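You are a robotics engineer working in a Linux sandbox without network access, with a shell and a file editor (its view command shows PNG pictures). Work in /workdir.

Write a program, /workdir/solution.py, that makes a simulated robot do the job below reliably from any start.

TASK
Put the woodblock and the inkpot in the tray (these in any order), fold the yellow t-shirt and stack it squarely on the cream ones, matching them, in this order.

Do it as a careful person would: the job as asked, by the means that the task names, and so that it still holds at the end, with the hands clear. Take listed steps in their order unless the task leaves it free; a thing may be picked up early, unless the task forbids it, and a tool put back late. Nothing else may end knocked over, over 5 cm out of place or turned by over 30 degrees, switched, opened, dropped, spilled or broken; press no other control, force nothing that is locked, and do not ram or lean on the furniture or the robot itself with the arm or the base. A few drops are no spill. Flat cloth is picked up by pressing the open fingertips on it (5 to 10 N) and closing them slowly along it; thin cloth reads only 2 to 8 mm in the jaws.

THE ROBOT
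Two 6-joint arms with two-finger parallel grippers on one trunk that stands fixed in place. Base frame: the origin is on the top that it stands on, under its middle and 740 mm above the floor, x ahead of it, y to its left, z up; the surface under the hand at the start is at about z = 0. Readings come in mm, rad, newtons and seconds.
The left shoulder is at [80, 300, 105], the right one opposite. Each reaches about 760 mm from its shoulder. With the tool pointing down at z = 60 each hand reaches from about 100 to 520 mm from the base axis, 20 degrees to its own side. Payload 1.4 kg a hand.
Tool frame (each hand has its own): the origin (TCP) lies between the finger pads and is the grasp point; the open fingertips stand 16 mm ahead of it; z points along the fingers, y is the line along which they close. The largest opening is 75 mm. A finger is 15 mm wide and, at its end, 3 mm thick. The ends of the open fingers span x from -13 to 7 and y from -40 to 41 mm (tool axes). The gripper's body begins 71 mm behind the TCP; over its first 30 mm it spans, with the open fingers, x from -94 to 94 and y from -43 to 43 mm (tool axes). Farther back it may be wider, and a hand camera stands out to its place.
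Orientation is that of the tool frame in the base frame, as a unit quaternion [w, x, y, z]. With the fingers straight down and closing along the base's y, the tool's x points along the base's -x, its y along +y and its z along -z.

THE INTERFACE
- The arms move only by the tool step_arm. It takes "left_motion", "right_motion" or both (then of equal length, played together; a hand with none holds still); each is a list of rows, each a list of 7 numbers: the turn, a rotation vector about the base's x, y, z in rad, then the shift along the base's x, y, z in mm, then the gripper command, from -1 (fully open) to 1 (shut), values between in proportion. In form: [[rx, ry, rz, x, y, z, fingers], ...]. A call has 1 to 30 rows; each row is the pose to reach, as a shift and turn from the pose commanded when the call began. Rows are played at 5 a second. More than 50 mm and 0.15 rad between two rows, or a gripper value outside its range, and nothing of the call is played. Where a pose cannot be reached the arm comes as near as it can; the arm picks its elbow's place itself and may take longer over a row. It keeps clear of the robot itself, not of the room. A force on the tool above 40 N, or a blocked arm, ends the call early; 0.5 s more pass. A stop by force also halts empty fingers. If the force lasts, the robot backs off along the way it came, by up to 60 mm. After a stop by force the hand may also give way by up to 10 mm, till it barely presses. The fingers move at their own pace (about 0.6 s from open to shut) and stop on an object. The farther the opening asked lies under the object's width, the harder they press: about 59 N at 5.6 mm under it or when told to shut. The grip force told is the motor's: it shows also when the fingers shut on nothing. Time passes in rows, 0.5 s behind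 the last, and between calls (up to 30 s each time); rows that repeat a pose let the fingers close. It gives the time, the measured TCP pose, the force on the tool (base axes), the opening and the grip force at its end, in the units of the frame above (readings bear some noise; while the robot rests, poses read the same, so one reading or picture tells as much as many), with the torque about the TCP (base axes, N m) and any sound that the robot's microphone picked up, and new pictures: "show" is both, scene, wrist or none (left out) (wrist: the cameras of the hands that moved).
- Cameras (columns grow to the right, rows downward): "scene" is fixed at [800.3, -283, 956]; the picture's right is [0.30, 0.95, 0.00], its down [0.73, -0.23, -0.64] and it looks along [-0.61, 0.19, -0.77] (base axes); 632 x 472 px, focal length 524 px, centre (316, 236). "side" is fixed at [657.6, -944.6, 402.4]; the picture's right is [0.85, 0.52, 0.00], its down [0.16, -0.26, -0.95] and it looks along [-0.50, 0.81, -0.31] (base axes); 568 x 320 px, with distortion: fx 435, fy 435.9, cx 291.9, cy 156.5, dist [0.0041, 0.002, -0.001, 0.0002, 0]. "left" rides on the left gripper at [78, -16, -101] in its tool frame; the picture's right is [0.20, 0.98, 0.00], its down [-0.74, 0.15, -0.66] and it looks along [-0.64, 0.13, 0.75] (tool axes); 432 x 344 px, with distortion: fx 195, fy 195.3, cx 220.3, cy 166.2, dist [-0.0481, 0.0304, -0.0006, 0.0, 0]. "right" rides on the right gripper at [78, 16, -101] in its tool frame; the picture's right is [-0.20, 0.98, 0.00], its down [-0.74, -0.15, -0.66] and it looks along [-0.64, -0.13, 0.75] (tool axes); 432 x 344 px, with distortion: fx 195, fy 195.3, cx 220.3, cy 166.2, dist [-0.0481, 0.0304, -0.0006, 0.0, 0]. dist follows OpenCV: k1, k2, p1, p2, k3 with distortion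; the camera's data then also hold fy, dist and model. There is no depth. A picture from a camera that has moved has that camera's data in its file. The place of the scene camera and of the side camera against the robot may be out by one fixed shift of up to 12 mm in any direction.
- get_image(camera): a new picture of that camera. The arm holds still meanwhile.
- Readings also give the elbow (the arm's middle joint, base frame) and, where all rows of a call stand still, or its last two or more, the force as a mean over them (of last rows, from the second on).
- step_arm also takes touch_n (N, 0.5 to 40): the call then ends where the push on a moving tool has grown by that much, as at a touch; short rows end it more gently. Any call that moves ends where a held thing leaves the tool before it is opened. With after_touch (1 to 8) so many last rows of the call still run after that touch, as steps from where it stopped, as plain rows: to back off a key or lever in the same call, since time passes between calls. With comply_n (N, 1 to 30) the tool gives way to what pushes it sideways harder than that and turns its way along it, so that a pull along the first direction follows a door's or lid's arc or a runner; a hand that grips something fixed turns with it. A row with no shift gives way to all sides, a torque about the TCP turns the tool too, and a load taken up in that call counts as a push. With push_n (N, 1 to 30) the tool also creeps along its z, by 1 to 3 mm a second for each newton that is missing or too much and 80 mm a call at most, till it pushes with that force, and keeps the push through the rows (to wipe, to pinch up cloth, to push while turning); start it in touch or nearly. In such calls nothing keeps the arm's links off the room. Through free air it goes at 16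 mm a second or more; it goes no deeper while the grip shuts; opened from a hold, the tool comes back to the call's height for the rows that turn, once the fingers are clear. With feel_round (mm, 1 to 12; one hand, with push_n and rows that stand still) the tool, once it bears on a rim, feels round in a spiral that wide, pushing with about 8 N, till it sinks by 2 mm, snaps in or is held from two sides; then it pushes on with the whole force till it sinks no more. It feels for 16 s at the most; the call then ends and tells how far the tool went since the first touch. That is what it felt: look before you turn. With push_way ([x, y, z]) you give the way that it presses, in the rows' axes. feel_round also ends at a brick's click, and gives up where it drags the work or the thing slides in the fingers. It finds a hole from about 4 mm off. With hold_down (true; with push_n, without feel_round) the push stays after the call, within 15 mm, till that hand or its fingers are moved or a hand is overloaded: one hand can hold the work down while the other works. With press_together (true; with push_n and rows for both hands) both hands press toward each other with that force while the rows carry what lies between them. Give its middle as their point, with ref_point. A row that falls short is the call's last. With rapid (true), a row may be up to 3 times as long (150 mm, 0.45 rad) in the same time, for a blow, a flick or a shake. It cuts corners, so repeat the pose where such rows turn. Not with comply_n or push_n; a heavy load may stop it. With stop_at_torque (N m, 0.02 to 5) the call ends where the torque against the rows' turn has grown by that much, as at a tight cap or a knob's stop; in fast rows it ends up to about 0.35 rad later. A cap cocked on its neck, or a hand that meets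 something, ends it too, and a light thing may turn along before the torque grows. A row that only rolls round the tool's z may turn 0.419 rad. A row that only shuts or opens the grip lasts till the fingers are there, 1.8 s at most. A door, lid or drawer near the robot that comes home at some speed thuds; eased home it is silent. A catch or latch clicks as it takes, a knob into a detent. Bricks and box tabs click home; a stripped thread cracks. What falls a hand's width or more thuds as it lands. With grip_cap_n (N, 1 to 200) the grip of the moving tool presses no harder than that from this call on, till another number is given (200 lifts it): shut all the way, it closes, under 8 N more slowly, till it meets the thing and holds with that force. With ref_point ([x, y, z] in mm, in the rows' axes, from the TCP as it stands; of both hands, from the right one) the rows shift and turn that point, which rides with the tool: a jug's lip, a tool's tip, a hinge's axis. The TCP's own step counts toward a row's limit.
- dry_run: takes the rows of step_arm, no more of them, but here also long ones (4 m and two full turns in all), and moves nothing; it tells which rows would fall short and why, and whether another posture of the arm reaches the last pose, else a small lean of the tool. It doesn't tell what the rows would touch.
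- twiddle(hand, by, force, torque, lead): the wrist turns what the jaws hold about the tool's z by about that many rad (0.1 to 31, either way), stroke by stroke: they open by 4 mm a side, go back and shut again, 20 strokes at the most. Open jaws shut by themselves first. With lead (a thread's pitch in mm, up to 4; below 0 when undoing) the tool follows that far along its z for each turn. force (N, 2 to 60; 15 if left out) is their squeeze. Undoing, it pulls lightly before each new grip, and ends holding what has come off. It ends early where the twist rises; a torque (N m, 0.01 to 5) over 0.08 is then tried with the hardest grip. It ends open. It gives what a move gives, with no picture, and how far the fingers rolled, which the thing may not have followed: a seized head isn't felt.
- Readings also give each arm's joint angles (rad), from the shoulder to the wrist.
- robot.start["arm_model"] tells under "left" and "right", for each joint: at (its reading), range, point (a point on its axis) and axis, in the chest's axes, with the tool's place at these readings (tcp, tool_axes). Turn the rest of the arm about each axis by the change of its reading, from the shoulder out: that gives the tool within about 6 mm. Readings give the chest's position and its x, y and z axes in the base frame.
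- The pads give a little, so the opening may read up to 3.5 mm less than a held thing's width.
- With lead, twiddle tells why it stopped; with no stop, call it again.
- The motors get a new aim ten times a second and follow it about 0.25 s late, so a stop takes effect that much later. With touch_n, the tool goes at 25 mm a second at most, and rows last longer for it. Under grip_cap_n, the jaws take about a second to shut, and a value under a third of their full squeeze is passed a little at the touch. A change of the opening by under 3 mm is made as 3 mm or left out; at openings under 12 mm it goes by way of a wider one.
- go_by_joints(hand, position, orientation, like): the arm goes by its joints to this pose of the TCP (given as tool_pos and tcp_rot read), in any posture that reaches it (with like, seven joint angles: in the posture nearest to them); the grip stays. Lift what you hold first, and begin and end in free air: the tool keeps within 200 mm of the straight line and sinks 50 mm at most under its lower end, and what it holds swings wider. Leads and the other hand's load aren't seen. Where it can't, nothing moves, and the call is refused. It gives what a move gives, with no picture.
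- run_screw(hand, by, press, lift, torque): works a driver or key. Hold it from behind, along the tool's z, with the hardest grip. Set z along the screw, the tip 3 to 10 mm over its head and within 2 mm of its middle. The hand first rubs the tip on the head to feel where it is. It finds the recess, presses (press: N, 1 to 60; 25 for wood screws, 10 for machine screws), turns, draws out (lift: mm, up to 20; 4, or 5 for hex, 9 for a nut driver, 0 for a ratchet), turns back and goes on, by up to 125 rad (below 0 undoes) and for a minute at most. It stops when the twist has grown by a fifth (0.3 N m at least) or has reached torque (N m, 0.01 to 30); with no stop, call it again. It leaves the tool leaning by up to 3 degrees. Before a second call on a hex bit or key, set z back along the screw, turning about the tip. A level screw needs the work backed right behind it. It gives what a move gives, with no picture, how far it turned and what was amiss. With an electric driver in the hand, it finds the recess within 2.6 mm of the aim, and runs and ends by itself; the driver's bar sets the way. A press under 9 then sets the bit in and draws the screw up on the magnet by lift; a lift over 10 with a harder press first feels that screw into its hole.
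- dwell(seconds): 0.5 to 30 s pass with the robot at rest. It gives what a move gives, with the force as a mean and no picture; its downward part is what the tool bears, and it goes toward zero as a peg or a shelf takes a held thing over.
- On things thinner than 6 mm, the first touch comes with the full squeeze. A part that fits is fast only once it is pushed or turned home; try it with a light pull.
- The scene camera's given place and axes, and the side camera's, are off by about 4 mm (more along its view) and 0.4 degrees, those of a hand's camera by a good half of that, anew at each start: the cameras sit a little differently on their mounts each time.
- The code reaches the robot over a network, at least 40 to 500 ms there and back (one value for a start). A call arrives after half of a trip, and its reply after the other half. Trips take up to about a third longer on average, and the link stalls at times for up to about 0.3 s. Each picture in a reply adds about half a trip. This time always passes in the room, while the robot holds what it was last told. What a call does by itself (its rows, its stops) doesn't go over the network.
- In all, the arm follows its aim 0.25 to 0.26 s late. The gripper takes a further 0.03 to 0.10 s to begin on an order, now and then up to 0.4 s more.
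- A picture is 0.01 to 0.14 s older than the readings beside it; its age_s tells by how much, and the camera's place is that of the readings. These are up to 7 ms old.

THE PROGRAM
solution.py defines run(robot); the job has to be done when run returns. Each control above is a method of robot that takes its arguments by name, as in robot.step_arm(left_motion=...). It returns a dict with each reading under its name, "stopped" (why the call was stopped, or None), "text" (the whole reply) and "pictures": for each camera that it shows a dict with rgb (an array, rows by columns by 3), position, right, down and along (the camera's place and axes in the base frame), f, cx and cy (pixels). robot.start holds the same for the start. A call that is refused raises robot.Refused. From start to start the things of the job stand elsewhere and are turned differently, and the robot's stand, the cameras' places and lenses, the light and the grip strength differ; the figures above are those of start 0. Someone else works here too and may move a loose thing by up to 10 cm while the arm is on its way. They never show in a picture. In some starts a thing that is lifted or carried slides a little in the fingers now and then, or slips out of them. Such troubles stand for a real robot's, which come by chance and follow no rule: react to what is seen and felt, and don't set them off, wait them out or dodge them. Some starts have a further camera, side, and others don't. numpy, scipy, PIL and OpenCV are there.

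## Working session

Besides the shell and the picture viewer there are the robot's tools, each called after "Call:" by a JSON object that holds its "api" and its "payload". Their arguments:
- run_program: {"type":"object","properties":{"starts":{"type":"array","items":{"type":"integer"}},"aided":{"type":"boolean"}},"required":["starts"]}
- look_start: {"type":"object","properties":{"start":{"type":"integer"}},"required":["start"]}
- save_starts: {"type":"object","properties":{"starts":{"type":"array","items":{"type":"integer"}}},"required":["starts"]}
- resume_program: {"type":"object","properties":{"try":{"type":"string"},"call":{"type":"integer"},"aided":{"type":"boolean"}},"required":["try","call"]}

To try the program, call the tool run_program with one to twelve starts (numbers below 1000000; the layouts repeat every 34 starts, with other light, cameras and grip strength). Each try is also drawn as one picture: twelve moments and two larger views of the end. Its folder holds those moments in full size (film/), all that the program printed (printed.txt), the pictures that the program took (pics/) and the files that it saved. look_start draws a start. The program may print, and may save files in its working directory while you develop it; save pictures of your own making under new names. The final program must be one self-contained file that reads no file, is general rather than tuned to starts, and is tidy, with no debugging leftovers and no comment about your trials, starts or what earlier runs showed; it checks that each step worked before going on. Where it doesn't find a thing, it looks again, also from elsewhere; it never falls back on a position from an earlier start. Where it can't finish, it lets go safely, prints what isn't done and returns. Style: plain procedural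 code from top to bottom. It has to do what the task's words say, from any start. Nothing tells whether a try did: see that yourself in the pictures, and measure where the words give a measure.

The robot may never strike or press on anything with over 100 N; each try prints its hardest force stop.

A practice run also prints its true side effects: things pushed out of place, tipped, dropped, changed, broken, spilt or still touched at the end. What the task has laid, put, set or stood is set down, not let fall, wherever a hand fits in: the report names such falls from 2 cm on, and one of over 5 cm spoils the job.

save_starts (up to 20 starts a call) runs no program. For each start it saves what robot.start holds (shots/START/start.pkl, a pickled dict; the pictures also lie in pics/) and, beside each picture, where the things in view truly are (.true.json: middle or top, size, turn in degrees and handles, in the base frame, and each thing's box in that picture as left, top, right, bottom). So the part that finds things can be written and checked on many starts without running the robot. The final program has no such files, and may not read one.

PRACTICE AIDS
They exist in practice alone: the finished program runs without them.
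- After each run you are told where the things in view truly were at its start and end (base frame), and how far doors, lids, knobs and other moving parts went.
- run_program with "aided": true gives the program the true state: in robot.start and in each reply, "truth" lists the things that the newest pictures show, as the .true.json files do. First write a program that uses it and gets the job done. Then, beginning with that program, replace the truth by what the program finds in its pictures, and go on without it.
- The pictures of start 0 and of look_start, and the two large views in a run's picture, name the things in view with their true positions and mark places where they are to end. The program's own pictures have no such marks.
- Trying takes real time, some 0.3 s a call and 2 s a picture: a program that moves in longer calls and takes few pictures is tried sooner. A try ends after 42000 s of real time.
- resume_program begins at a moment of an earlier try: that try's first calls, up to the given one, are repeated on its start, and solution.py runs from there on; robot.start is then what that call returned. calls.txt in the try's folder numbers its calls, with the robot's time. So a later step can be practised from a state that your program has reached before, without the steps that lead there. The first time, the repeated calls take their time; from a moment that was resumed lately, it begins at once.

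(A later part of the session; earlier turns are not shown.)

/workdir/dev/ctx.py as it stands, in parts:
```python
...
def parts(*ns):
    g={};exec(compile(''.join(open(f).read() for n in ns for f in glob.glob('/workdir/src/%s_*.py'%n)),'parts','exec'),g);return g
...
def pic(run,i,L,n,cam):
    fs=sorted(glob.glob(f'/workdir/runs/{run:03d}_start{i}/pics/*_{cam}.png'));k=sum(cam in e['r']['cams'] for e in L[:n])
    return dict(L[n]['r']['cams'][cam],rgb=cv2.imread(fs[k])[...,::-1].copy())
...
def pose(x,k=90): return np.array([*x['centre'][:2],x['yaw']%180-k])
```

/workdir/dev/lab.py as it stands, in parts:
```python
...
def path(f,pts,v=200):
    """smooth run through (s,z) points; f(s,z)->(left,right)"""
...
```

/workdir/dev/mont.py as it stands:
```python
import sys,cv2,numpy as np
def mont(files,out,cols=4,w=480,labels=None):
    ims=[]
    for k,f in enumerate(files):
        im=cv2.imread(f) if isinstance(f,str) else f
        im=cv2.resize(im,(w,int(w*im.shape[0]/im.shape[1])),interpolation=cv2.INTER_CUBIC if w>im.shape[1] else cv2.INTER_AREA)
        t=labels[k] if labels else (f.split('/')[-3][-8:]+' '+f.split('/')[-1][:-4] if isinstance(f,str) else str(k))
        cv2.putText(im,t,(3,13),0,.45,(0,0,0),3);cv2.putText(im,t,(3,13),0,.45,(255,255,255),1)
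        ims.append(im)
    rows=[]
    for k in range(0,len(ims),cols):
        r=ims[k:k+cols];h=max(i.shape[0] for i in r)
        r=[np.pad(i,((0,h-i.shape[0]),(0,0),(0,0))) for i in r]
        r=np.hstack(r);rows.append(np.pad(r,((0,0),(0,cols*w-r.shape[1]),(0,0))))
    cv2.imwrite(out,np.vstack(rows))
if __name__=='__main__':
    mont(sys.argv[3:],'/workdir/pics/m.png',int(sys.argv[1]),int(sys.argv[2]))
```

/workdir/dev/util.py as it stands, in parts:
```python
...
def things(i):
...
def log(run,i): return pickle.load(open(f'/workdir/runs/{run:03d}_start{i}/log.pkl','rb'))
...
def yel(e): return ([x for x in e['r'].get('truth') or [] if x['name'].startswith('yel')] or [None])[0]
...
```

View /workdir/pics/m1.png

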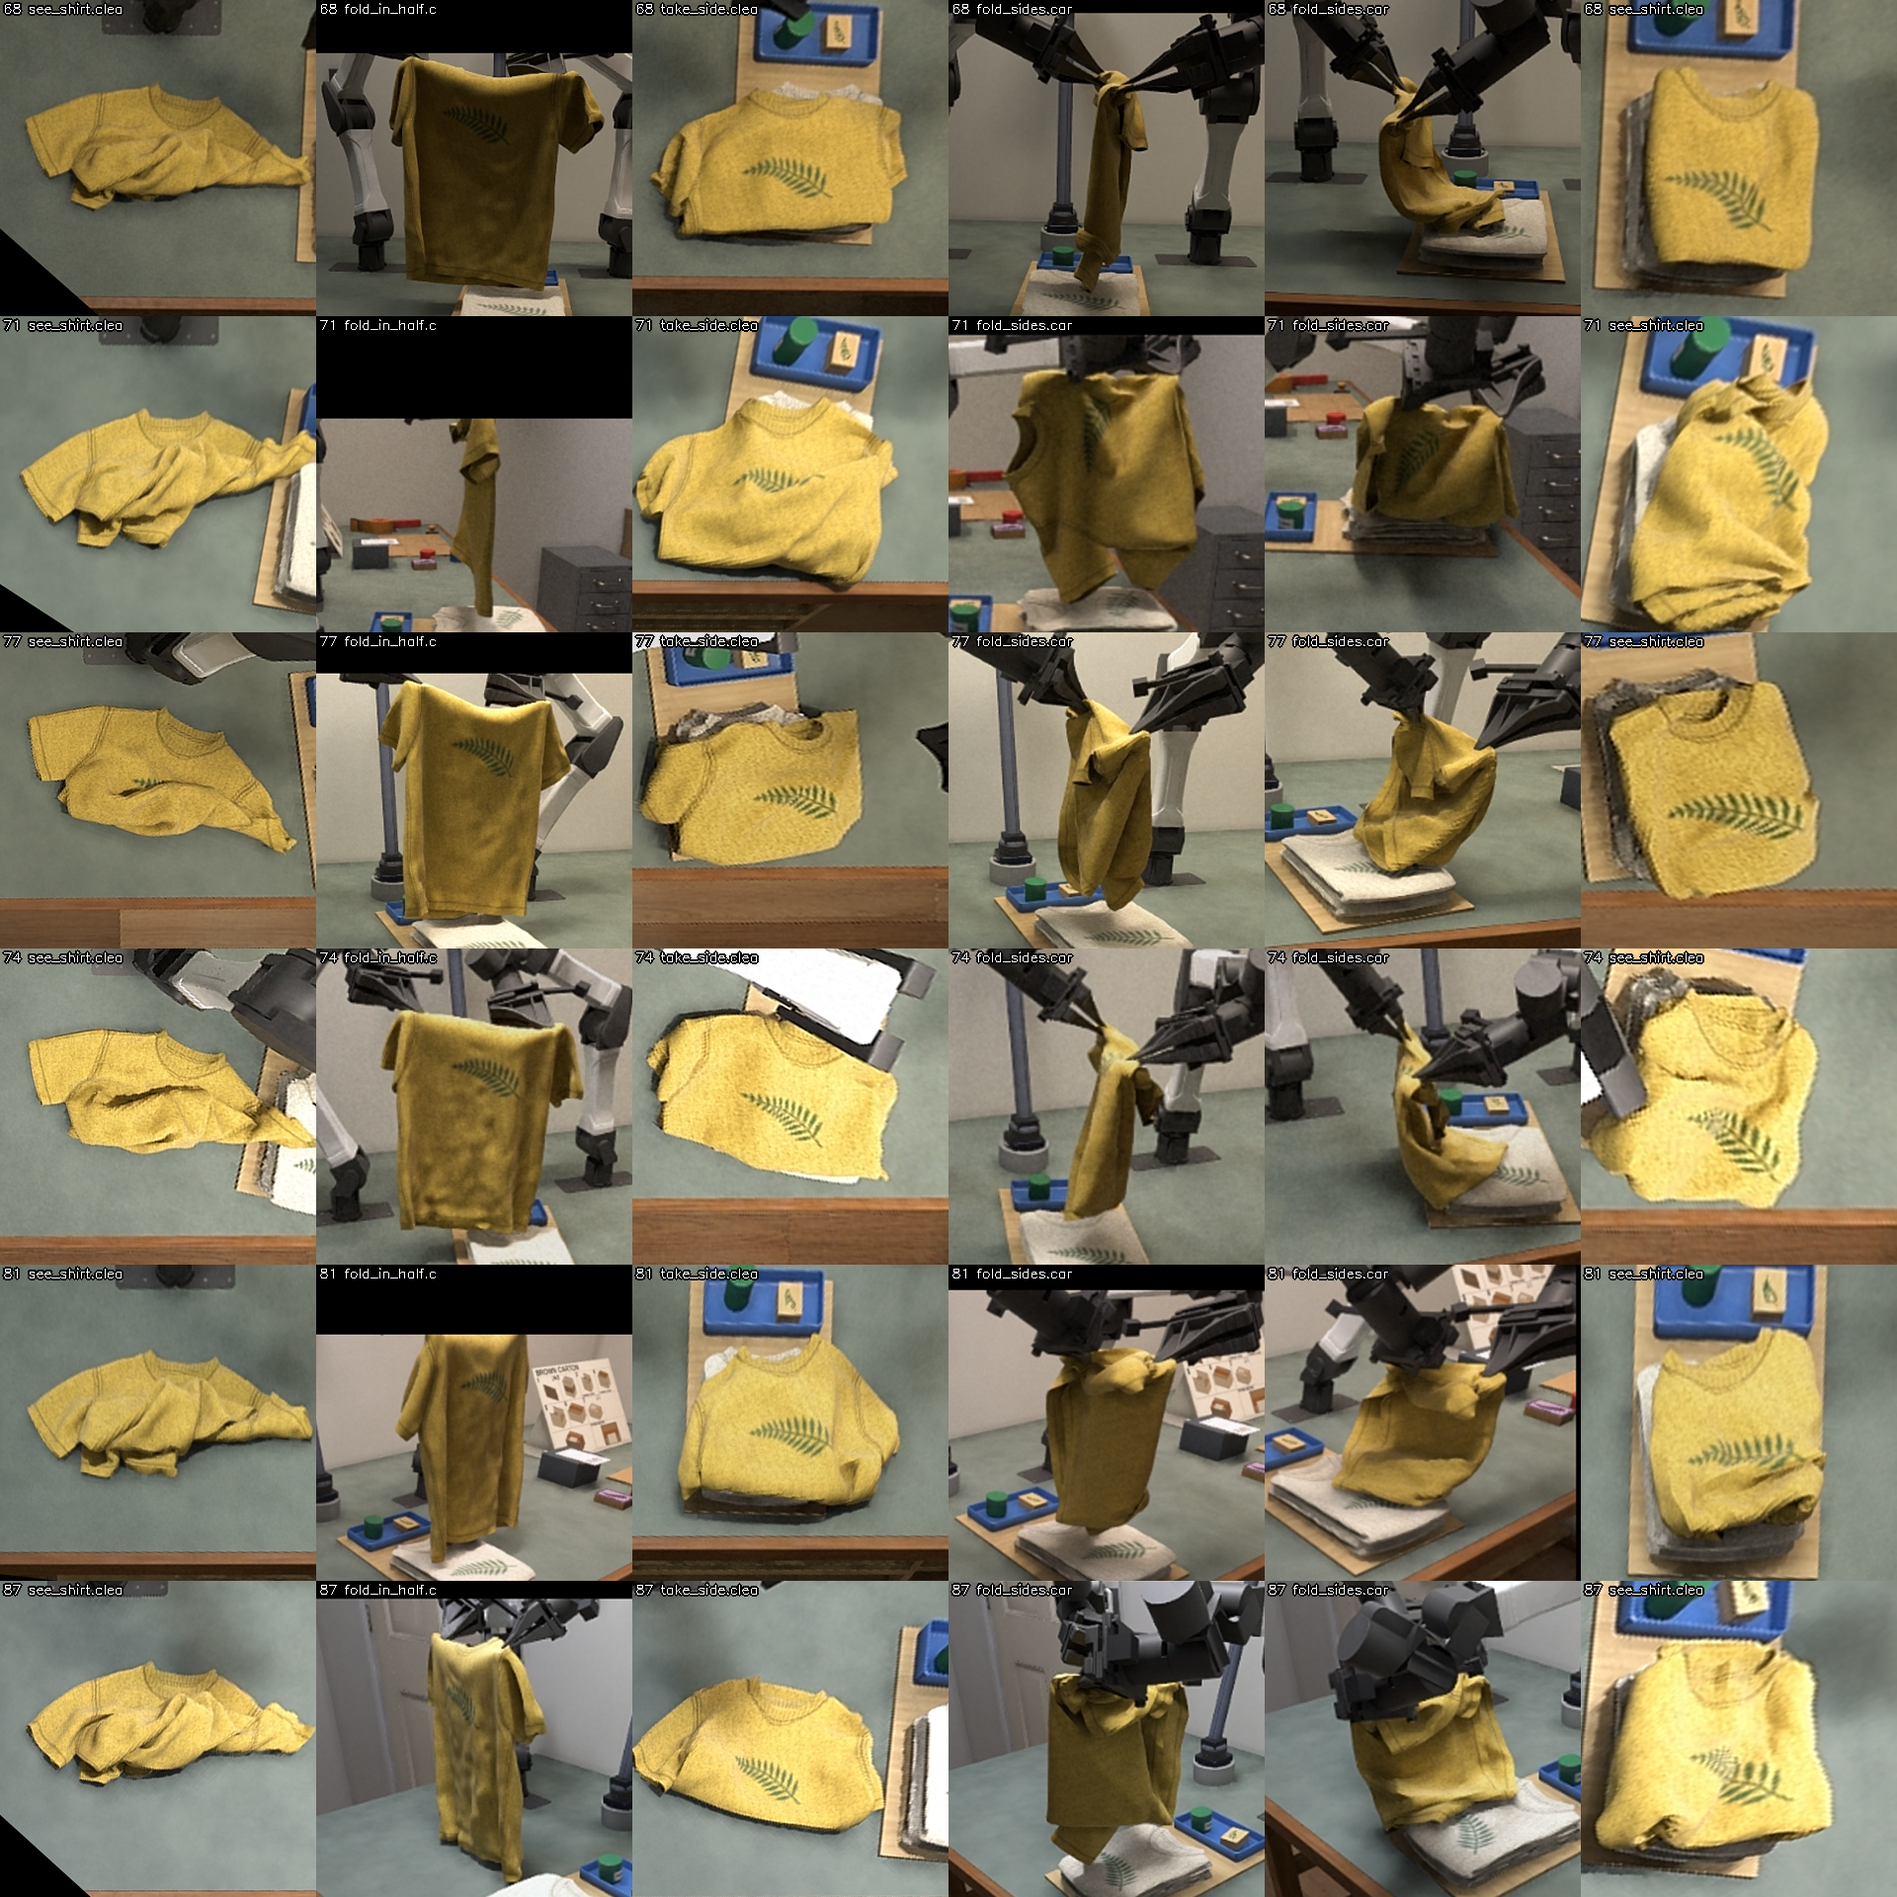

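View /workdir/pics/m.png

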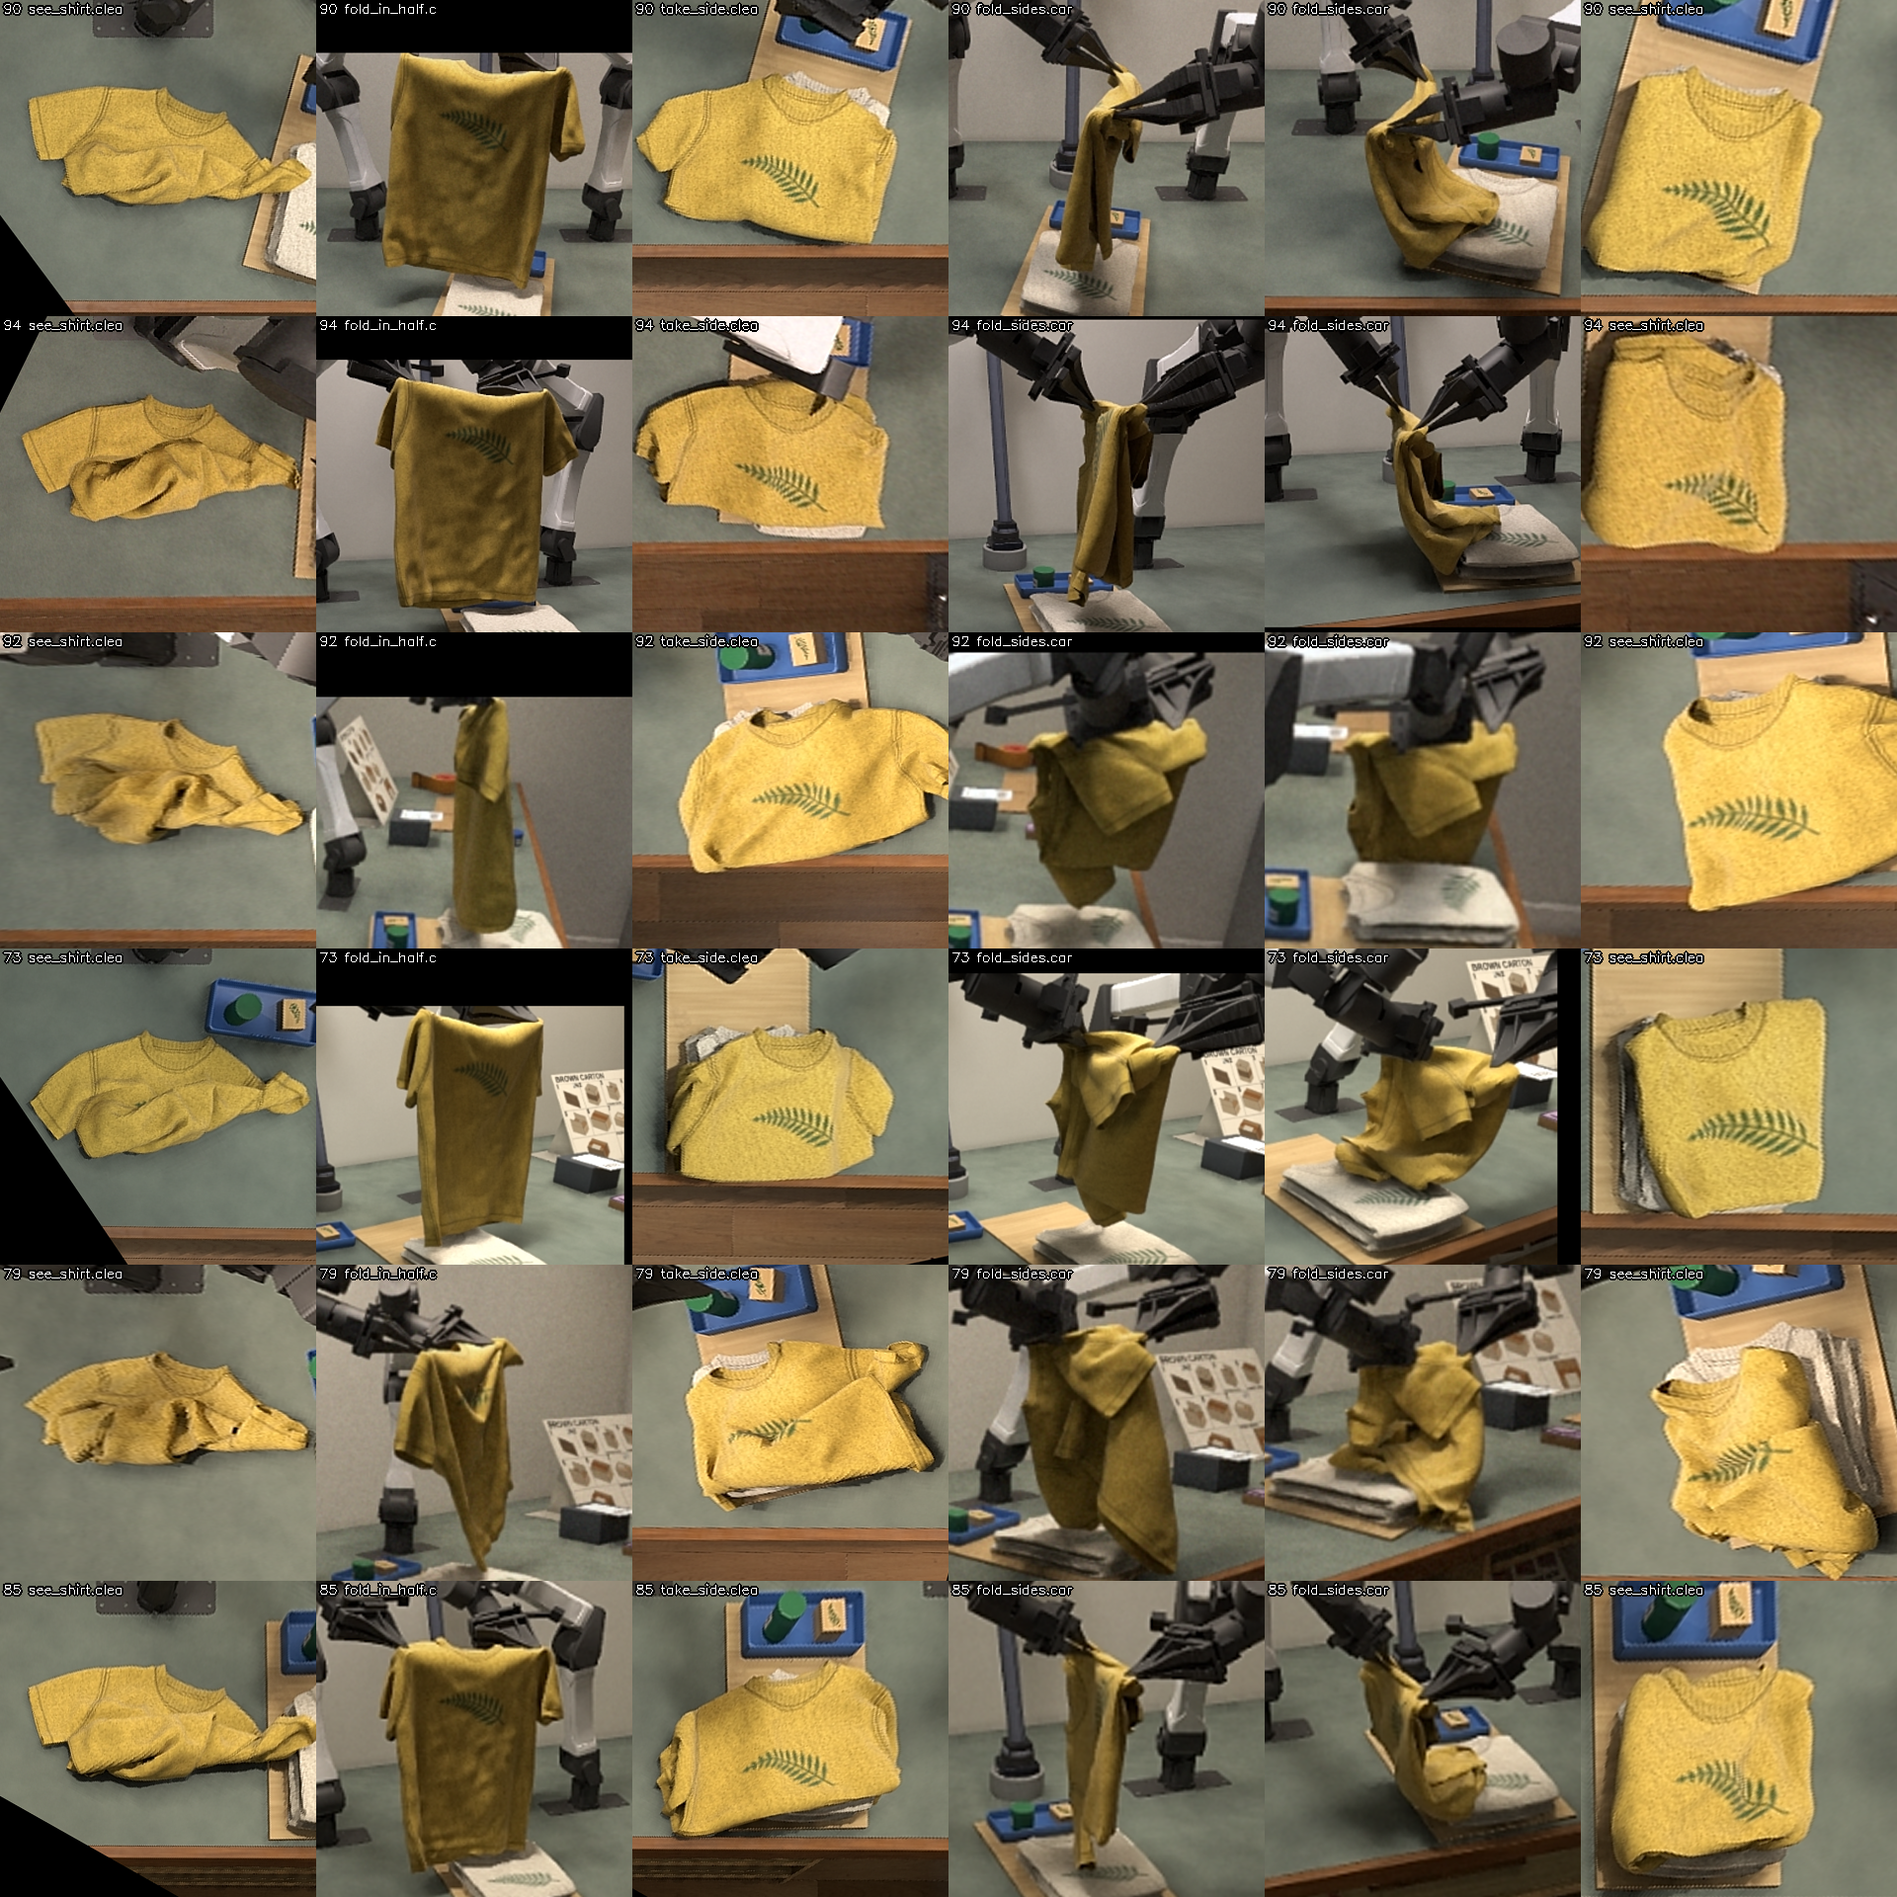

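```bash
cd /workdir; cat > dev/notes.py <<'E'
"""notes.py run kinds ids"""
import sys;sys.path.insert(0,'/workdir/dev')
from ctx import *
np.set_printoptions(precision=0,suppress=True,linewidth=200,legacy='1.25')
def f(x):
    if isinstance(x,dict): return ' '.join(k[0]+'%.1f'%v for k,v in x.items())
    if isinstance(x,(float,np.floating)): return '%.1f'%x
    if isinstance(x,(list,tuple,np.ndarray)): return '['+' '.join(f(v) if isinstance(v,(list,tuple)) else '%.0f'%v for v in x)+']'
    return str(x)
for i in map(int,sys.argv[3:]):
    L=util.log(int(sys.argv[1]),i);print(i,f(pose(util.things(i)['cream1'])),' | '.join(n[0]+' '+' '.join(map(f,n[1:])) for e in L for n in e.get('notes',[]) if n[0] in sys.argv[2].split()))
E
S="68 71 77 74 81 87 90 94 92 73 79 85"; python3 dev/notes.py 8 "held" $S; python3 dev/notes.py 8 "sight" $S;  python3 dev/notes.py 8 "collar1 target" $S; python3 dev/notes.py 8 "collar3 lengths aim" $S
```

```text
68 [359 42 -2] held r2.6 | held l2.0 r2.3 | held l6.9 | held r8.9
71 [430 -12 -9] held r2.3 | held l2.9 r2.5 | held l0.0 | held l0.0 | held l1.8 | held r3.2 | held r3.4 | held r3.2
77 [339 78 7] held r2.3 | held l2.0 r2.3 | held l3.8 | held r4.1
74 [362 -27 -12] held r3.1 | held l3.1 r2.9 | held l4.1 | held r6.1
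81 [382 62 -1] held r2.5 | held l2.2 r2.2 | held l5.0 | held r9.0
87 [410 190 -5] held r2.3 | held l2.2 r2.4 | held l7.9 | held r7.9
90 [389 -15 -15] held r3.4 | held l2.9 r2.1 | held l4.7 | held r4.2
94 [387 58 -4] held r2.8 | held l2.0 r2.2 | held l5.2 | held r4.4
92 [404 100 7] held r2.7 | held l2.7 r2.7 | held l6.5 | held r6.1
73 [415 97 1] held r2.4 | held l2.1 r2.4 | held l5.6 | held r6.3
79 [409 147 13] held r2.0 | held l2.4 r2.0 | held l7.1 | held r4.1
85 [353 -2 2] held r2.4 | held l2.4 r2.4 | held l3.5 | held r3.8
68 [359 42 -2] sight left None [370 35 -1] | sight right None [370 35 -1]
71 [430 -12 -9] sight left None [456 -20 -9] | sight right None [456 -20 -9]
77 [339 78 7] sight left None [330 60 9] | sight right None [330 60 9]
74 [362 -27 -12] sight left None [350 -40 -11] | sight right None [350 -40 -11]
81 [382 62 -1] sight left None [394 66 0] | sight right None [394 66 0]
87 [410 190 -5] sight left None [412 188 -3]
90 [389 -15 -15] sight left None [400 -28 -14] | sight right None [400 -28 -14]
94 [387 58 -4] sight left None [365 39 -3] | sight right None [365 39 -3]
92 [404 100 7] sight left None [403 110 7] | sight right None [403 110 7]
73 [415 97 1] sight left None [420 95 1] | sight right None [420 95 1]
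79 [409 147 13] sight left None [414 156 13] | sight right None [414 156 13]
85 [353 -2 2] sight left None [368 -10 3] | sight right None [368 -10 3]
68 [359 42 -2] collar1 1.6 [194 -258 -14] [206 -280 -12] [370 36 -2] | target [259 -8 -1] 48.0 1
71 [430 -12 -9] collar1 1.9 [226 -275 -4] [200 -280 -12] [456 -20 -9] | target [340 -47 -9] 48.0 1
77 [339 78 7] collar1 1.3 [181 -234 -25] [226 -280 -12] None | target [213 87 9] 48.0 -1
74 [362 -27 -12] collar1 1.0 [199 -240 -23] [224 -280 -12] None | target [233 -63 -11] 48.0 1
81 [382 62 -1] collar1 1.7 [210 -279 -8] [200 -280 -12] [394 66 0] | target [283 111 0] 48.0 -1
87 [410 190 -5] collar1 1.5 [207 -176 -8] [202 -164 -12] [412 188 -5] | target [251 -79 -12] 0.0 1
90 [389 -15 -15] collar1 1.2 [208 -242 -24] [225 -280 -12] [400 -28 -14] | target [282 -45 -14] 48.0 1
94 [387 58 -4] collar1 1.3 [184 -264 -11] [204 -280 -12] None | target [251 0 -3] 48.0 1
92 [404 100 7] collar1 1.3 [204 -213 -26] [225 -260 -12] [402 110 7] | target [287 141 7] 48.0 -1
73 [415 97 1] collar1 1.0 [212 -253 -6] [205 -261 -12] [420 96 1] | target [308 138 1] 48.0 -1
79 [409 147 13] collar1 1.0 [211 -198 -15] [209 -209 -12] [414 156 13] | target [296 175 13] 48.0 -1
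85 [353 -2 2] collar1 2.0 [209 -243 -23] [222 -280 -12] [369 -10 3] | target [260 -61 3] 48.0 1
68 [359 42 -2] collar3 2.5 [276 -11 1] [259 -7 -1] | lengths [214 208 204] | aim left [456 84] [454 84] | aim right [346 85] [346 85]
71 [430 -12 -9] collar3 2.9 [365 -49 -3] [342 -45 -10] | lengths [nan 258 262] | aim left [601 14] [601 14] | aim right [445 36] [426 39]
77 [339 78 7] collar3 3.8 [226 81 2] [214 86 9] | lengths [216 218 216] | aim left [417 24] [428 25] | aim right [303 5] [311 6]
74 [362 -27 -12] collar3 3.4 [216 -68 -18] [234 -63 -12] | lengths [220 212 210] | aim left [427 -16] [427 -16] | aim right [315 10] [321 9]
81 [382 62 -1] collar3 3.3 [293 87 9] [285 110 1] | lengths [228 218 214] | aim left [488 13] [472 12] | aim right [369 7] [377 7]
87 [410 190 -5] collar3 2.3 [240 -77 -12] [255 -80 -12] | lengths [218 216 212] | aim left [450 -24] [455 -26] | aim right [336 -1] [321 3]
90 [389 -15 -15] collar3 1.1 [300 -45 -14] [284 -45 -16] | lengths [226 224 220] | aim left [510 -5] [497 -1] | aim right [392 27] [381 30]
94 [387 58 -4] collar3 4.1 [225 -6 -6] [253 -1 -4] | lengths [194 190 186] | aim left [423 83] [443 82] | aim right [333 89] [313 90]
92 [404 100 7] collar3 2.4 [289 143 10] [290 140 8] | lengths [228 226 224] | aim left [499 78] [510 79] | aim right [376 59] [382 60]
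73 [415 97 1] collar3 3.2 [318 123 3] [308 136 1] | lengths [220 222 222] | aim left [513 40] [504 40] | aim right [392 37] [390 37]
79 [409 147 13] collar3 4.1 [311 166 16] [300 175 13] | lengths [216 206 226] | aim left [509 127] [509 127] | aim right [394 100] [409 103]
85 [353 -2 2] collar3 2.8 [271 -58 8] [262 -62 2] | lengths [212 204 200] | aim left [442 47] [434 47] | aim right [336 40] [324 39]
```

```bash
cd /workdir; cat > dev/moved.py <<'E'
"""moved.py run ids: at which calls the tray, board, creams moved"""
import sys;sys.path.insert(0,'/workdir/dev')
from ctx import *
np.set_printoptions(precision=0,suppress=True,linewidth=200,legacy='1.25')
for i in map(int,sys.argv[2:]):
    L=util.log(int(sys.argv[1]),i);P={}
    for k,e in enumerate(L):
        for x in e['r'].get('truth') or []:
            n=x['name']
            if 'centre' not in x or n[:3] in('yel','ink','woo'): continue
            if n.startswith('folded'): n='cream%d'%(x['centre'][2]>30)
            p=np.array([*x['centre'][:2],x.get('yaw',0)])
            if n in P and abs(p-P[n][0]).max()>2.5: print(i,n,'calls',P[n][1],k,e['tag'],p-P[n][0])
            P[n]=(p,k)
E
python3 dev/moved.py 8 68 71 77 74 81 87 90 94 92 73 79 85; python3 - <<'E'
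import sys;sys.path.insert(0,'/workdir/dev')
from ctx import *
np.set_printoptions(precision=0,suppress=True,linewidth=200,legacy='1.25')
g=parts('a','b')
for i,N in((73,22),(94,24)):
  L=util.log(8,i)
  for k,e in enumerate(L[:N]):
    if 'left_tool_pos' not in e['r']: continue
    g['now'].update(e['r']);T={x['name']:x for x in e['r'].get('truth') or [] if 'centre' in x}
    print(k,e['tag'],g['tip_of']('left'),np.array(g['attitude_of']('left')),e['r']['left_grip_width'],{n[:3]:T[n]['centre'] for n in('inkpot','woodblock','tray') if n in T},[n for n in e.get('notes',[]) if n[0] in('tray','inkpot','woodblock')])
E
```

```text
71 cream1 calls 44 45 take_side.hover [ 1. -3.  4.]
81 cream1 calls 47 48 fold_sides.let_go [ -6. -12.   5.]
81 cream0 calls 47 48 fold_sides.let_go [ -9. -15.   4.]
92 cream1 calls 50 51 fold_sides.let_go [-4. -5.  4.]
92 cream0 calls 50 51 fold_sides.let_go [-3. -7.  3.]
73 tray calls 4 5 stow.set_down [ -22. -141.  -11.]
73 tray calls 5 6 stow.set_down [-21. -71.   2.]
79 cream1 calls 57 58 fold_sides.let_go [-4. -9.  4.]
0 start [397. 296.  98.] [ 0. -1. -0.] 74.9 {'ink': [319.0, 304.0, 20.0], 'woo': [424.0, 295.0, 10.0], 'tra': [221.0, 92.0, 17.0]} [('tray', [0.93])]
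1 survey.clear_view [282. 298. 174.] [ 0. 10. -0.] 74.9 {'ink': [319.0, 304.0, 20.0], 'woo': [424.0, 295.0, 10.0], 'tra': [221.0, 92.0, 17.0]} [('tray', [0.96, 0.24]), ('inkpot', [0.95, 0.77])]
2 stow.pick_up [324. 314.  61.] [ 3. -0. -0.] 74.9 {'ink': [319.0, 304.0, 20.0], 'woo': [424.0, 295.0, 10.0], 'tra': [221.0, 92.0, 17.0]} [('inkpot', [0.98])]
3 stow.pick_up [314. 308.  12.] [ 2.  0. -0.] 74.9 {'ink': [319.0, 304.0, 20.0], 'woo': [424.0, 295.0, 10.0], 'tra': [221.0, 92.0, 17.0]} [('inkpot', [0.98])]
4 stow.pick_up [313. 308.  11.] [2. 0. 0.] 39.9 {'ink': [318.0, 307.0, 20.0], 'woo': [424.0, 295.0, 10.0], 'tra': [221.0, 92.0, 17.0]} []
5 stow.set_down [222.  56.  62.] [-0. -0. -0.] 39.2 {'ink': [229.0, 56.0, 46.0], 'woo': [424.0, 295.0, 10.0], 'tra': [199.0, -49.0, 16.0]} [('tray', [0.64])]
6 stow.set_down [177. -85.  61.] [-15.   0.  -0.] 38.8 {'ink': [181.0, -86.0, 41.0], 'woo': [424.0, 295.0, 10.0], 'tra': [178.0, -120.0, 11.0]} [('tray', [0.7])]
7 stow.set_down [ 166. -156.   65.] [-18.  15.   0.] 38.8 {'ink': [174.0, -157.0, 46.0], 'woo': [424.0, 295.0, 10.0], 'tra': [178.0, -120.0, 11.0]} [('tray', [0.8])]
8 stow.set_down [ 173. -162.   43.] [-18.  16.  -1.] 38.8 {'ink': [178.0, -163.0, 24.0], 'woo': [424.0, 295.0, 10.0], 'tra': [178.0, -120.0, 11.0]} []
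9 stow.let_go [ 166. -157.   71.] [-18.  15.  -0.] 52.1 {'ink': [178.0, -163.0, 24.0], 'woo': [424.0, 295.0, 10.0], 'tra': [178.0, -120.0, 11.0]} [('inkpot', [0.94]), ('woodblock', [0.94, 0.45, 0.3])]
10 stow.pick_up [426. 299.  61.] [-64.   0.  -0.] 74.5 {'ink': [178.0, -163.0, 24.0], 'woo': [424.0, 295.0, 10.0], 'tra': [178.0, -120.0, 11.0]} [('woodblock', [0.99, -0.15, -0.2])]
11 stow.pick_up [429. 299.   9.] [-70.   0.   1.] 74.5 {'ink': [178.0, -163.0, 24.0], 'woo': [424.0, 295.0, 10.0], 'tra': [178.0, -120.0, 11.0]} [('woodblock', [0.99, 0.44, -0.19])]
12 stow.pick_up [429. 300.   8.] [-70.   0.   1.] 35.0 {'ink': [178.0, -163.0, 24.0], 'woo': [429.0, 297.0, 10.0], 'tra': [178.0, -120.0, 11.0]} []
13 stow.set_down [186. -82.  57.] [-12.  -0.  -1.] 35.0 {'ink': [178.0, -163.0, 24.0], 'woo': [189.0, -83.0, 56.0], 'tra': [178.0, -120.0, 11.0]} [('tray', [0.6])]
14 stow.set_down [180. -77.  22.] [-12.   0.   0.] 35.0 {'ink': [178.0, -163.0, 24.0], 'woo': [183.0, -77.0, 21.0], 'tra': [178.0, -120.0, 11.0]} []
15 stow.let_go [178. -74.  55.] [-12.  -0.   1.] 47.9 {'ink': [178.0, -163.0, 24.0], 'woo': [183.0, -78.0, 14.0], 'tra': [178.0, -120.0, 11.0]} [('woodblock', [0.88])]
16  [179. -76.  68.] [-12.  -0.   1.] 60.2 {'ink': [178.0, -163.0, 24.0], 'woo': [183.0, -78.0, 14.0], 'tra': [178.0, -120.0, 11.0]} []
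17 survey.clear_view [253. 190. 170.] [-30.  16.  -4.] 60.2 {'ink': [178.0, -163.0, 24.0], 'woo': [183.0, -78.0, 14.0], 'tra': [178.0, -120.0, 11.0]} [('tray', [0.65, 0.24])]
18 sight_pile.hover [396.  97.  87.] [ 1.  5. -1.] 74.9 {'ink': [178.0, -163.0, 24.0], 'woo': [183.0, -78.0, 14.0], 'tra': [178.0, -120.0, 11.0]} []
19 sight_pile.hover [294. 385. 172.] [ 1. 15. -4.] 74.9 {'ink': [178.0, -163.0, 24.0], 'woo': [183.0, -78.0, 14.0], 'tra': [178.0, -120.0, 11.0]} []
20 drag_out.clear_view [272. 354. 169.] [14. 15. -6.] 74.9 {'ink': [178.0, -163.0, 24.0], 'woo': [183.0, -78.0, 14.0], 'tra': [178.0, -120.0, 11.0]} []
21 drag_out.hover [272. 355. 169.] [14. 15. -6.] 74.9 {'ink': [178.0, -163.0, 24.0], 'woo': [183.0, -78.0, 14.0], 'tra': [178.0, -120.0, 11.0]} []
0 start [398. 297.  96.] [ 0. -1. -0.] 75.0 {'ink': [348.0, 332.0, 20.0], 'woo': [473.0, 271.0, 10.0], 'tra': [194.0, 71.0, 17.0]} [('tray', [0.9])]
1 survey.clear_view [283. 300. 170.] [-0. 10. -0.] 75.0 {'ink': [348.0, 332.0, 20.0], 'woo': [473.0, 271.0, 10.0], 'tra': [194.0, 71.0, 17.0]} []
2 survey.clear_view [277. 299. 170.] [-0. 15. -0.] 75.0 {'ink': [348.0, 332.0, 20.0], 'woo': [473.0, 271.0, 10.0], 'tra': [194.0, 71.0, 17.0]} [('tray', [0.9]), ('inkpot', [0.93])]
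3 stow.pick_up [331. 306.  62.] [1. 0. 0.] 75.0 {'ink': [348.0, 332.0, 20.0], 'woo': [473.0, 271.0, 10.0], 'tra': [194.0, 71.0, 17.0]} [('inkpot', [0.98])]
4 stow.pick_up [344. 332.  15.] [1. 0. 0.] 75.0 {'ink': [348.0, 332.0, 20.0], 'woo': [473.0, 271.0, 10.0], 'tra': [194.0, 71.0, 17.0]} [('inkpot', [0.99])]
5 stow.pick_up [345. 331.  13.] [1. 0. 0.] 40.6 {'ink': [348.0, 332.0, 20.0], 'woo': [473.0, 271.0, 10.0], 'tra': [194.0, 71.0, 17.0]} []
6 stow.set_down [245. 234.  40.] [ 1. -0. -0.] 28.8 {'ink': [294.0, 266.0, 20.0], 'woo': [473.0, 271.0, 10.0], 'tra': [194.0, 71.0, 17.0]} [('tray', [])]
7 stow.set_down [346. 332.  14.] [1. 0. 1.] 0.0 {'ink': [294.0, 266.0, 20.0], 'woo': [473.0, 271.0, 10.0], 'tra': [194.0, 71.0, 17.0]} []
8 stow.let_go [343. 331.  55.] [ 1. -0.  0.] 74.8 {'ink': [294.0, 266.0, 20.0], 'woo': [473.0, 271.0, 10.0], 'tra': [194.0, 71.0, 17.0]} []
9 stow.clear_view [283. 301. 172.] [-0. 11. -0.] 74.8 {'ink': [294.0, 266.0, 20.0], 'woo': [473.0, 271.0, 10.0], 'tra': [194.0, 71.0, 17.0]} []
10 stow.clear_view [278. 300. 170.] [-0. 14.  0.] 74.8 {'ink': [294.0, 266.0, 20.0], 'woo': [473.0, 271.0, 10.0], 'tra': [194.0, 71.0, 17.0]} [('tray', [0.9])]
11 stow.clear_view [279. 299. 170.] [ 0. 15. -0.] 74.8 {'ink': [294.0, 266.0, 20.0], 'woo': [473.0, 271.0, 10.0], 'tra': [194.0, 71.0, 17.0]} [('inkpot', [0.93])]
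12 stow.pick_up [282. 247.  62.] [-14.   0.   0.] 74.8 {'ink': [294.0, 266.0, 20.0], 'woo': [473.0, 271.0, 10.0], 'tra': [194.0, 71.0, 17.0]} [('inkpot', [0.98])]
13 stow.pick_up [291. 265.  15.] [-14.   0.   0.] 74.8 {'ink': [294.0, 266.0, 20.0], 'woo': [473.0, 271.0, 10.0], 'tra': [194.0, 71.0, 17.0]} [('inkpot', [0.99])]
14 stow.pick_up [291. 265.  15.] [-14.   0.   0.] 40.6 {'ink': [294.0, 266.0, 20.0], 'woo': [473.0, 271.0, 10.0], 'tra': [194.0, 71.0, 17.0]} []
15 stow.set_down [177.   8.  63.] [-6. -0. -1.] 40.6 {'ink': [182.0, 10.0, 64.0], 'woo': [473.0, 271.0, 10.0], 'tra': [194.0, 71.0, 17.0]} [('tray', [0.76])]
16 stow.set_down [186.  31.  28.] [-6.  0.  0.] 40.6 {'ink': [190.0, 33.0, 30.0], 'woo': [473.0, 271.0, 10.0], 'tra': [194.0, 71.0, 17.0]} []
17 stow.let_go [187.  32.  67.] [-6. -0.  1.] 53.6 {'ink': [191.0, 33.0, 30.0], 'woo': [473.0, 271.0, 10.0], 'tra': [194.0, 71.0, 17.0]} [('inkpot', [0.98]), ('woodblock', [0.5, 0.92, 0.46])]
18 stow.pick_up [453. 250.  61.] [53. -0.  0.] 75.0 {'ink': [191.0, 33.0, 30.0], 'woo': [473.0, 271.0, 10.0], 'tra': [194.0, 71.0, 17.0]} [('woodblock', [0.98, 0.46, 0.25])]
19 stow.pick_up [474. 272.   9.] [64.  0. -0.] 75.0 {'ink': [191.0, 33.0, 30.0], 'woo': [473.0, 271.0, 10.0], 'tra': [194.0, 71.0, 17.0]} [('woodblock', [0.97, 0.38])]
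20 stow.pick_up [474. 271.   8.] [64.  0. -0.] 35.2 {'ink': [191.0, 33.0, 30.0], 'woo': [471.0, 272.0, 10.0], 'tra': [194.0, 71.0, 17.0]} []
21 stow.set_down [182. 113.  58.] [ 2. -0. -0.] 35.2 {'ink': [191.0, 33.0, 30.0], 'woo': [187.0, 115.0, 57.0], 'tra': [194.0, 71.0, 17.0]} [('tray', [0.55])]
22 stow.set_down [193. 105.  22.] [ 2.  0. -0.] 35.2 {'ink': [191.0, 33.0, 30.0], 'woo': [198.0, 106.0, 21.0], 'tra': [194.0, 71.0, 17.0]} []
23 stow.let_go [192. 105.  63.] [2. 0. 0.] 48.0 {'ink': [191.0, 33.0, 30.0], 'woo': [198.0, 106.0, 20.0], 'tra': [194.0, 71.0, 17.0]} [('woodblock', [0.92])]
```

```bash
cd /workdir; cat > dev/wr.py <<'E'
"""wr.py run tag:cam:k,... ids : raw pictures"""
import sys;sys.path.insert(0,'/workdir/dev')
from ctx import *
import os
run=int(sys.argv[1]);specs=[s.split(':') for s in sys.argv[2].split(',')];ims=[];labs=[]
for i in map(int,sys.argv[3:]):
    L=util.log(run,i)
    for tag,cam,k in specs:
        idx=[n for n,e in enumerate(L) if e['tag']==tag and cam in e['r']['cams']]
        try: n=idx[int(k)];ims.append(pic(run,i,L,n,cam)['rgb'][...,::-1].copy());labs.append('%d %d %s %s'%(i,n,tag[-14:],cam))
        except IndexError: ims.append(np.zeros((344,432,3),np.uint8));labs.append('')
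mont(ims,'/workdir/pics/m.png',int(os.environ.get('C',len(specs))),int(os.environ.get('W',432)),labs)
E
cat dev/mont.py; python3 - <<'E'
import sys;sys.path.insert(0,'/workdir/dev')
import util
L=util.log(8,71)
print([(n,e['tag'],''.join(c[0] for c in e['r']['cams'])) for n,e in enumerate(L)][14:45]);print(util.yel(L[-1]) or [util.yel(e) for e in L if util.yel(e)][-1])
E
C=4 python3 dev/wr.py 8 take_shoulders.hover:left:0,take_shoulders.pinch:left:0,take_shoulders.pinch:left:1,sight_pile.hover:left:0 71 79 74 81
```

```text
import sys,cv2,numpy as np
def mont(files,out,cols=4,w=480,labels=None):
    ims=[]
    for k,f in enumerate(files):
        im=cv2.imread(f) if isinstance(f,str) else f
        im=cv2.resize(im,(w,int(w*im.shape[0]/im.shape[1])),interpolation=cv2.INTER_CUBIC if w>im.shape[1] else cv2.INTER_AREA)
        t=labels[k] if labels else (f.split('/')[-3][-8:]+' '+f.split('/')[-1][:-4] if isinstance(f,str) else str(k))
        cv2.putText(im,t,(3,13),0,.45,(0,0,0),3);cv2.putText(im,t,(3,13),0,.45,(255,255,255),1)
        ims.append(im)
    rows=[]
    for k in range(0,len(ims),cols):
        r=ims[k:k+cols];h=max(i.shape[0] for i in r)
        r=[np.pad(i,((0,h-i.shape[0]),(0,0),(0,0))) for i in r]
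        r=np.hstack(r);rows.append(np.pad(r,((0,0),(0,cols*w-r.shape[1]),(0,0))))
    cv2.imwrite(out,np.vstack(rows))
if __name__=='__main__':
    mont(sys.argv[3:],'/workdir/pics/m.png',int(sys.argv[1]),int(sys.argv[2]))
[(14, '', ''), (15, 'survey.clear_view', 's'), (16, 'sight_pile.hover', 'l'), (17, 'sight_pile.hover', 'rl'), (18, 'drag_out.clear_view', 's'), (19, 'drag_out.hover', 'r'), (20, 'drag_out.pinch', 'r'), (21, 'drag_out.pinch', 'r'), (22, 'drag_out.carry', ''), (23, 'drag_out.let_go', 'r'), (24, 'see_shirt.clear_view', 's'), (25, 'take_shoulders.hover', 'rl'), (26, 'take_shoulders.pinch', 'rl'), (27, 'take_shoulders.pinch', 'rl'), (28, 'fold_in_half.carry', 's'), (29, 'fold_in_half.carry', 's'), (30, 'fold_in_half.carry', 's'), (31, 'fold_in_half.carry', 's'), (32, 'fold_in_half.carry', ''), (33, 'fold_in_half.carry', 'rl'), (34, 'fold_in_half.let_go', 'rl'), (35, 'take_side.clear_view', 's'), (36, 'take_side.hover', 'rl'), (37, 'take_side.pinch', 'l'), (38, 'take_side.pinch', 'l'), (39, 'take_side.let_go', 'l'), (40, 'take_side.pinch', 'l'), (41, 'take_side.pinch', 'l'), (42, 'take_side.let_go', 'l'), (43, 'take_side.pinch', 'l'), (44, 'take_side.pinch', 'l')]
{'name': 'yellow t-shirt', 'centre': [441.0, -15.0, 65.0], 'corners': [[553.0, 47.0, 57.0], [337.0, 97.0, 53.0], [328.0, -63.0, 74.0], [544.0, -112.0, 63.0]], 'top_z': 112.0, 'own_corners': [[521.0, 7.0, 54.0], [546.0, -74.0, 52.0], [343.0, -37.0, 67.0], [382.0, -7.0, 48.0]], 'lies_open': 0.29, 'neck': [327.0, 2.0, 93.0]}
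```

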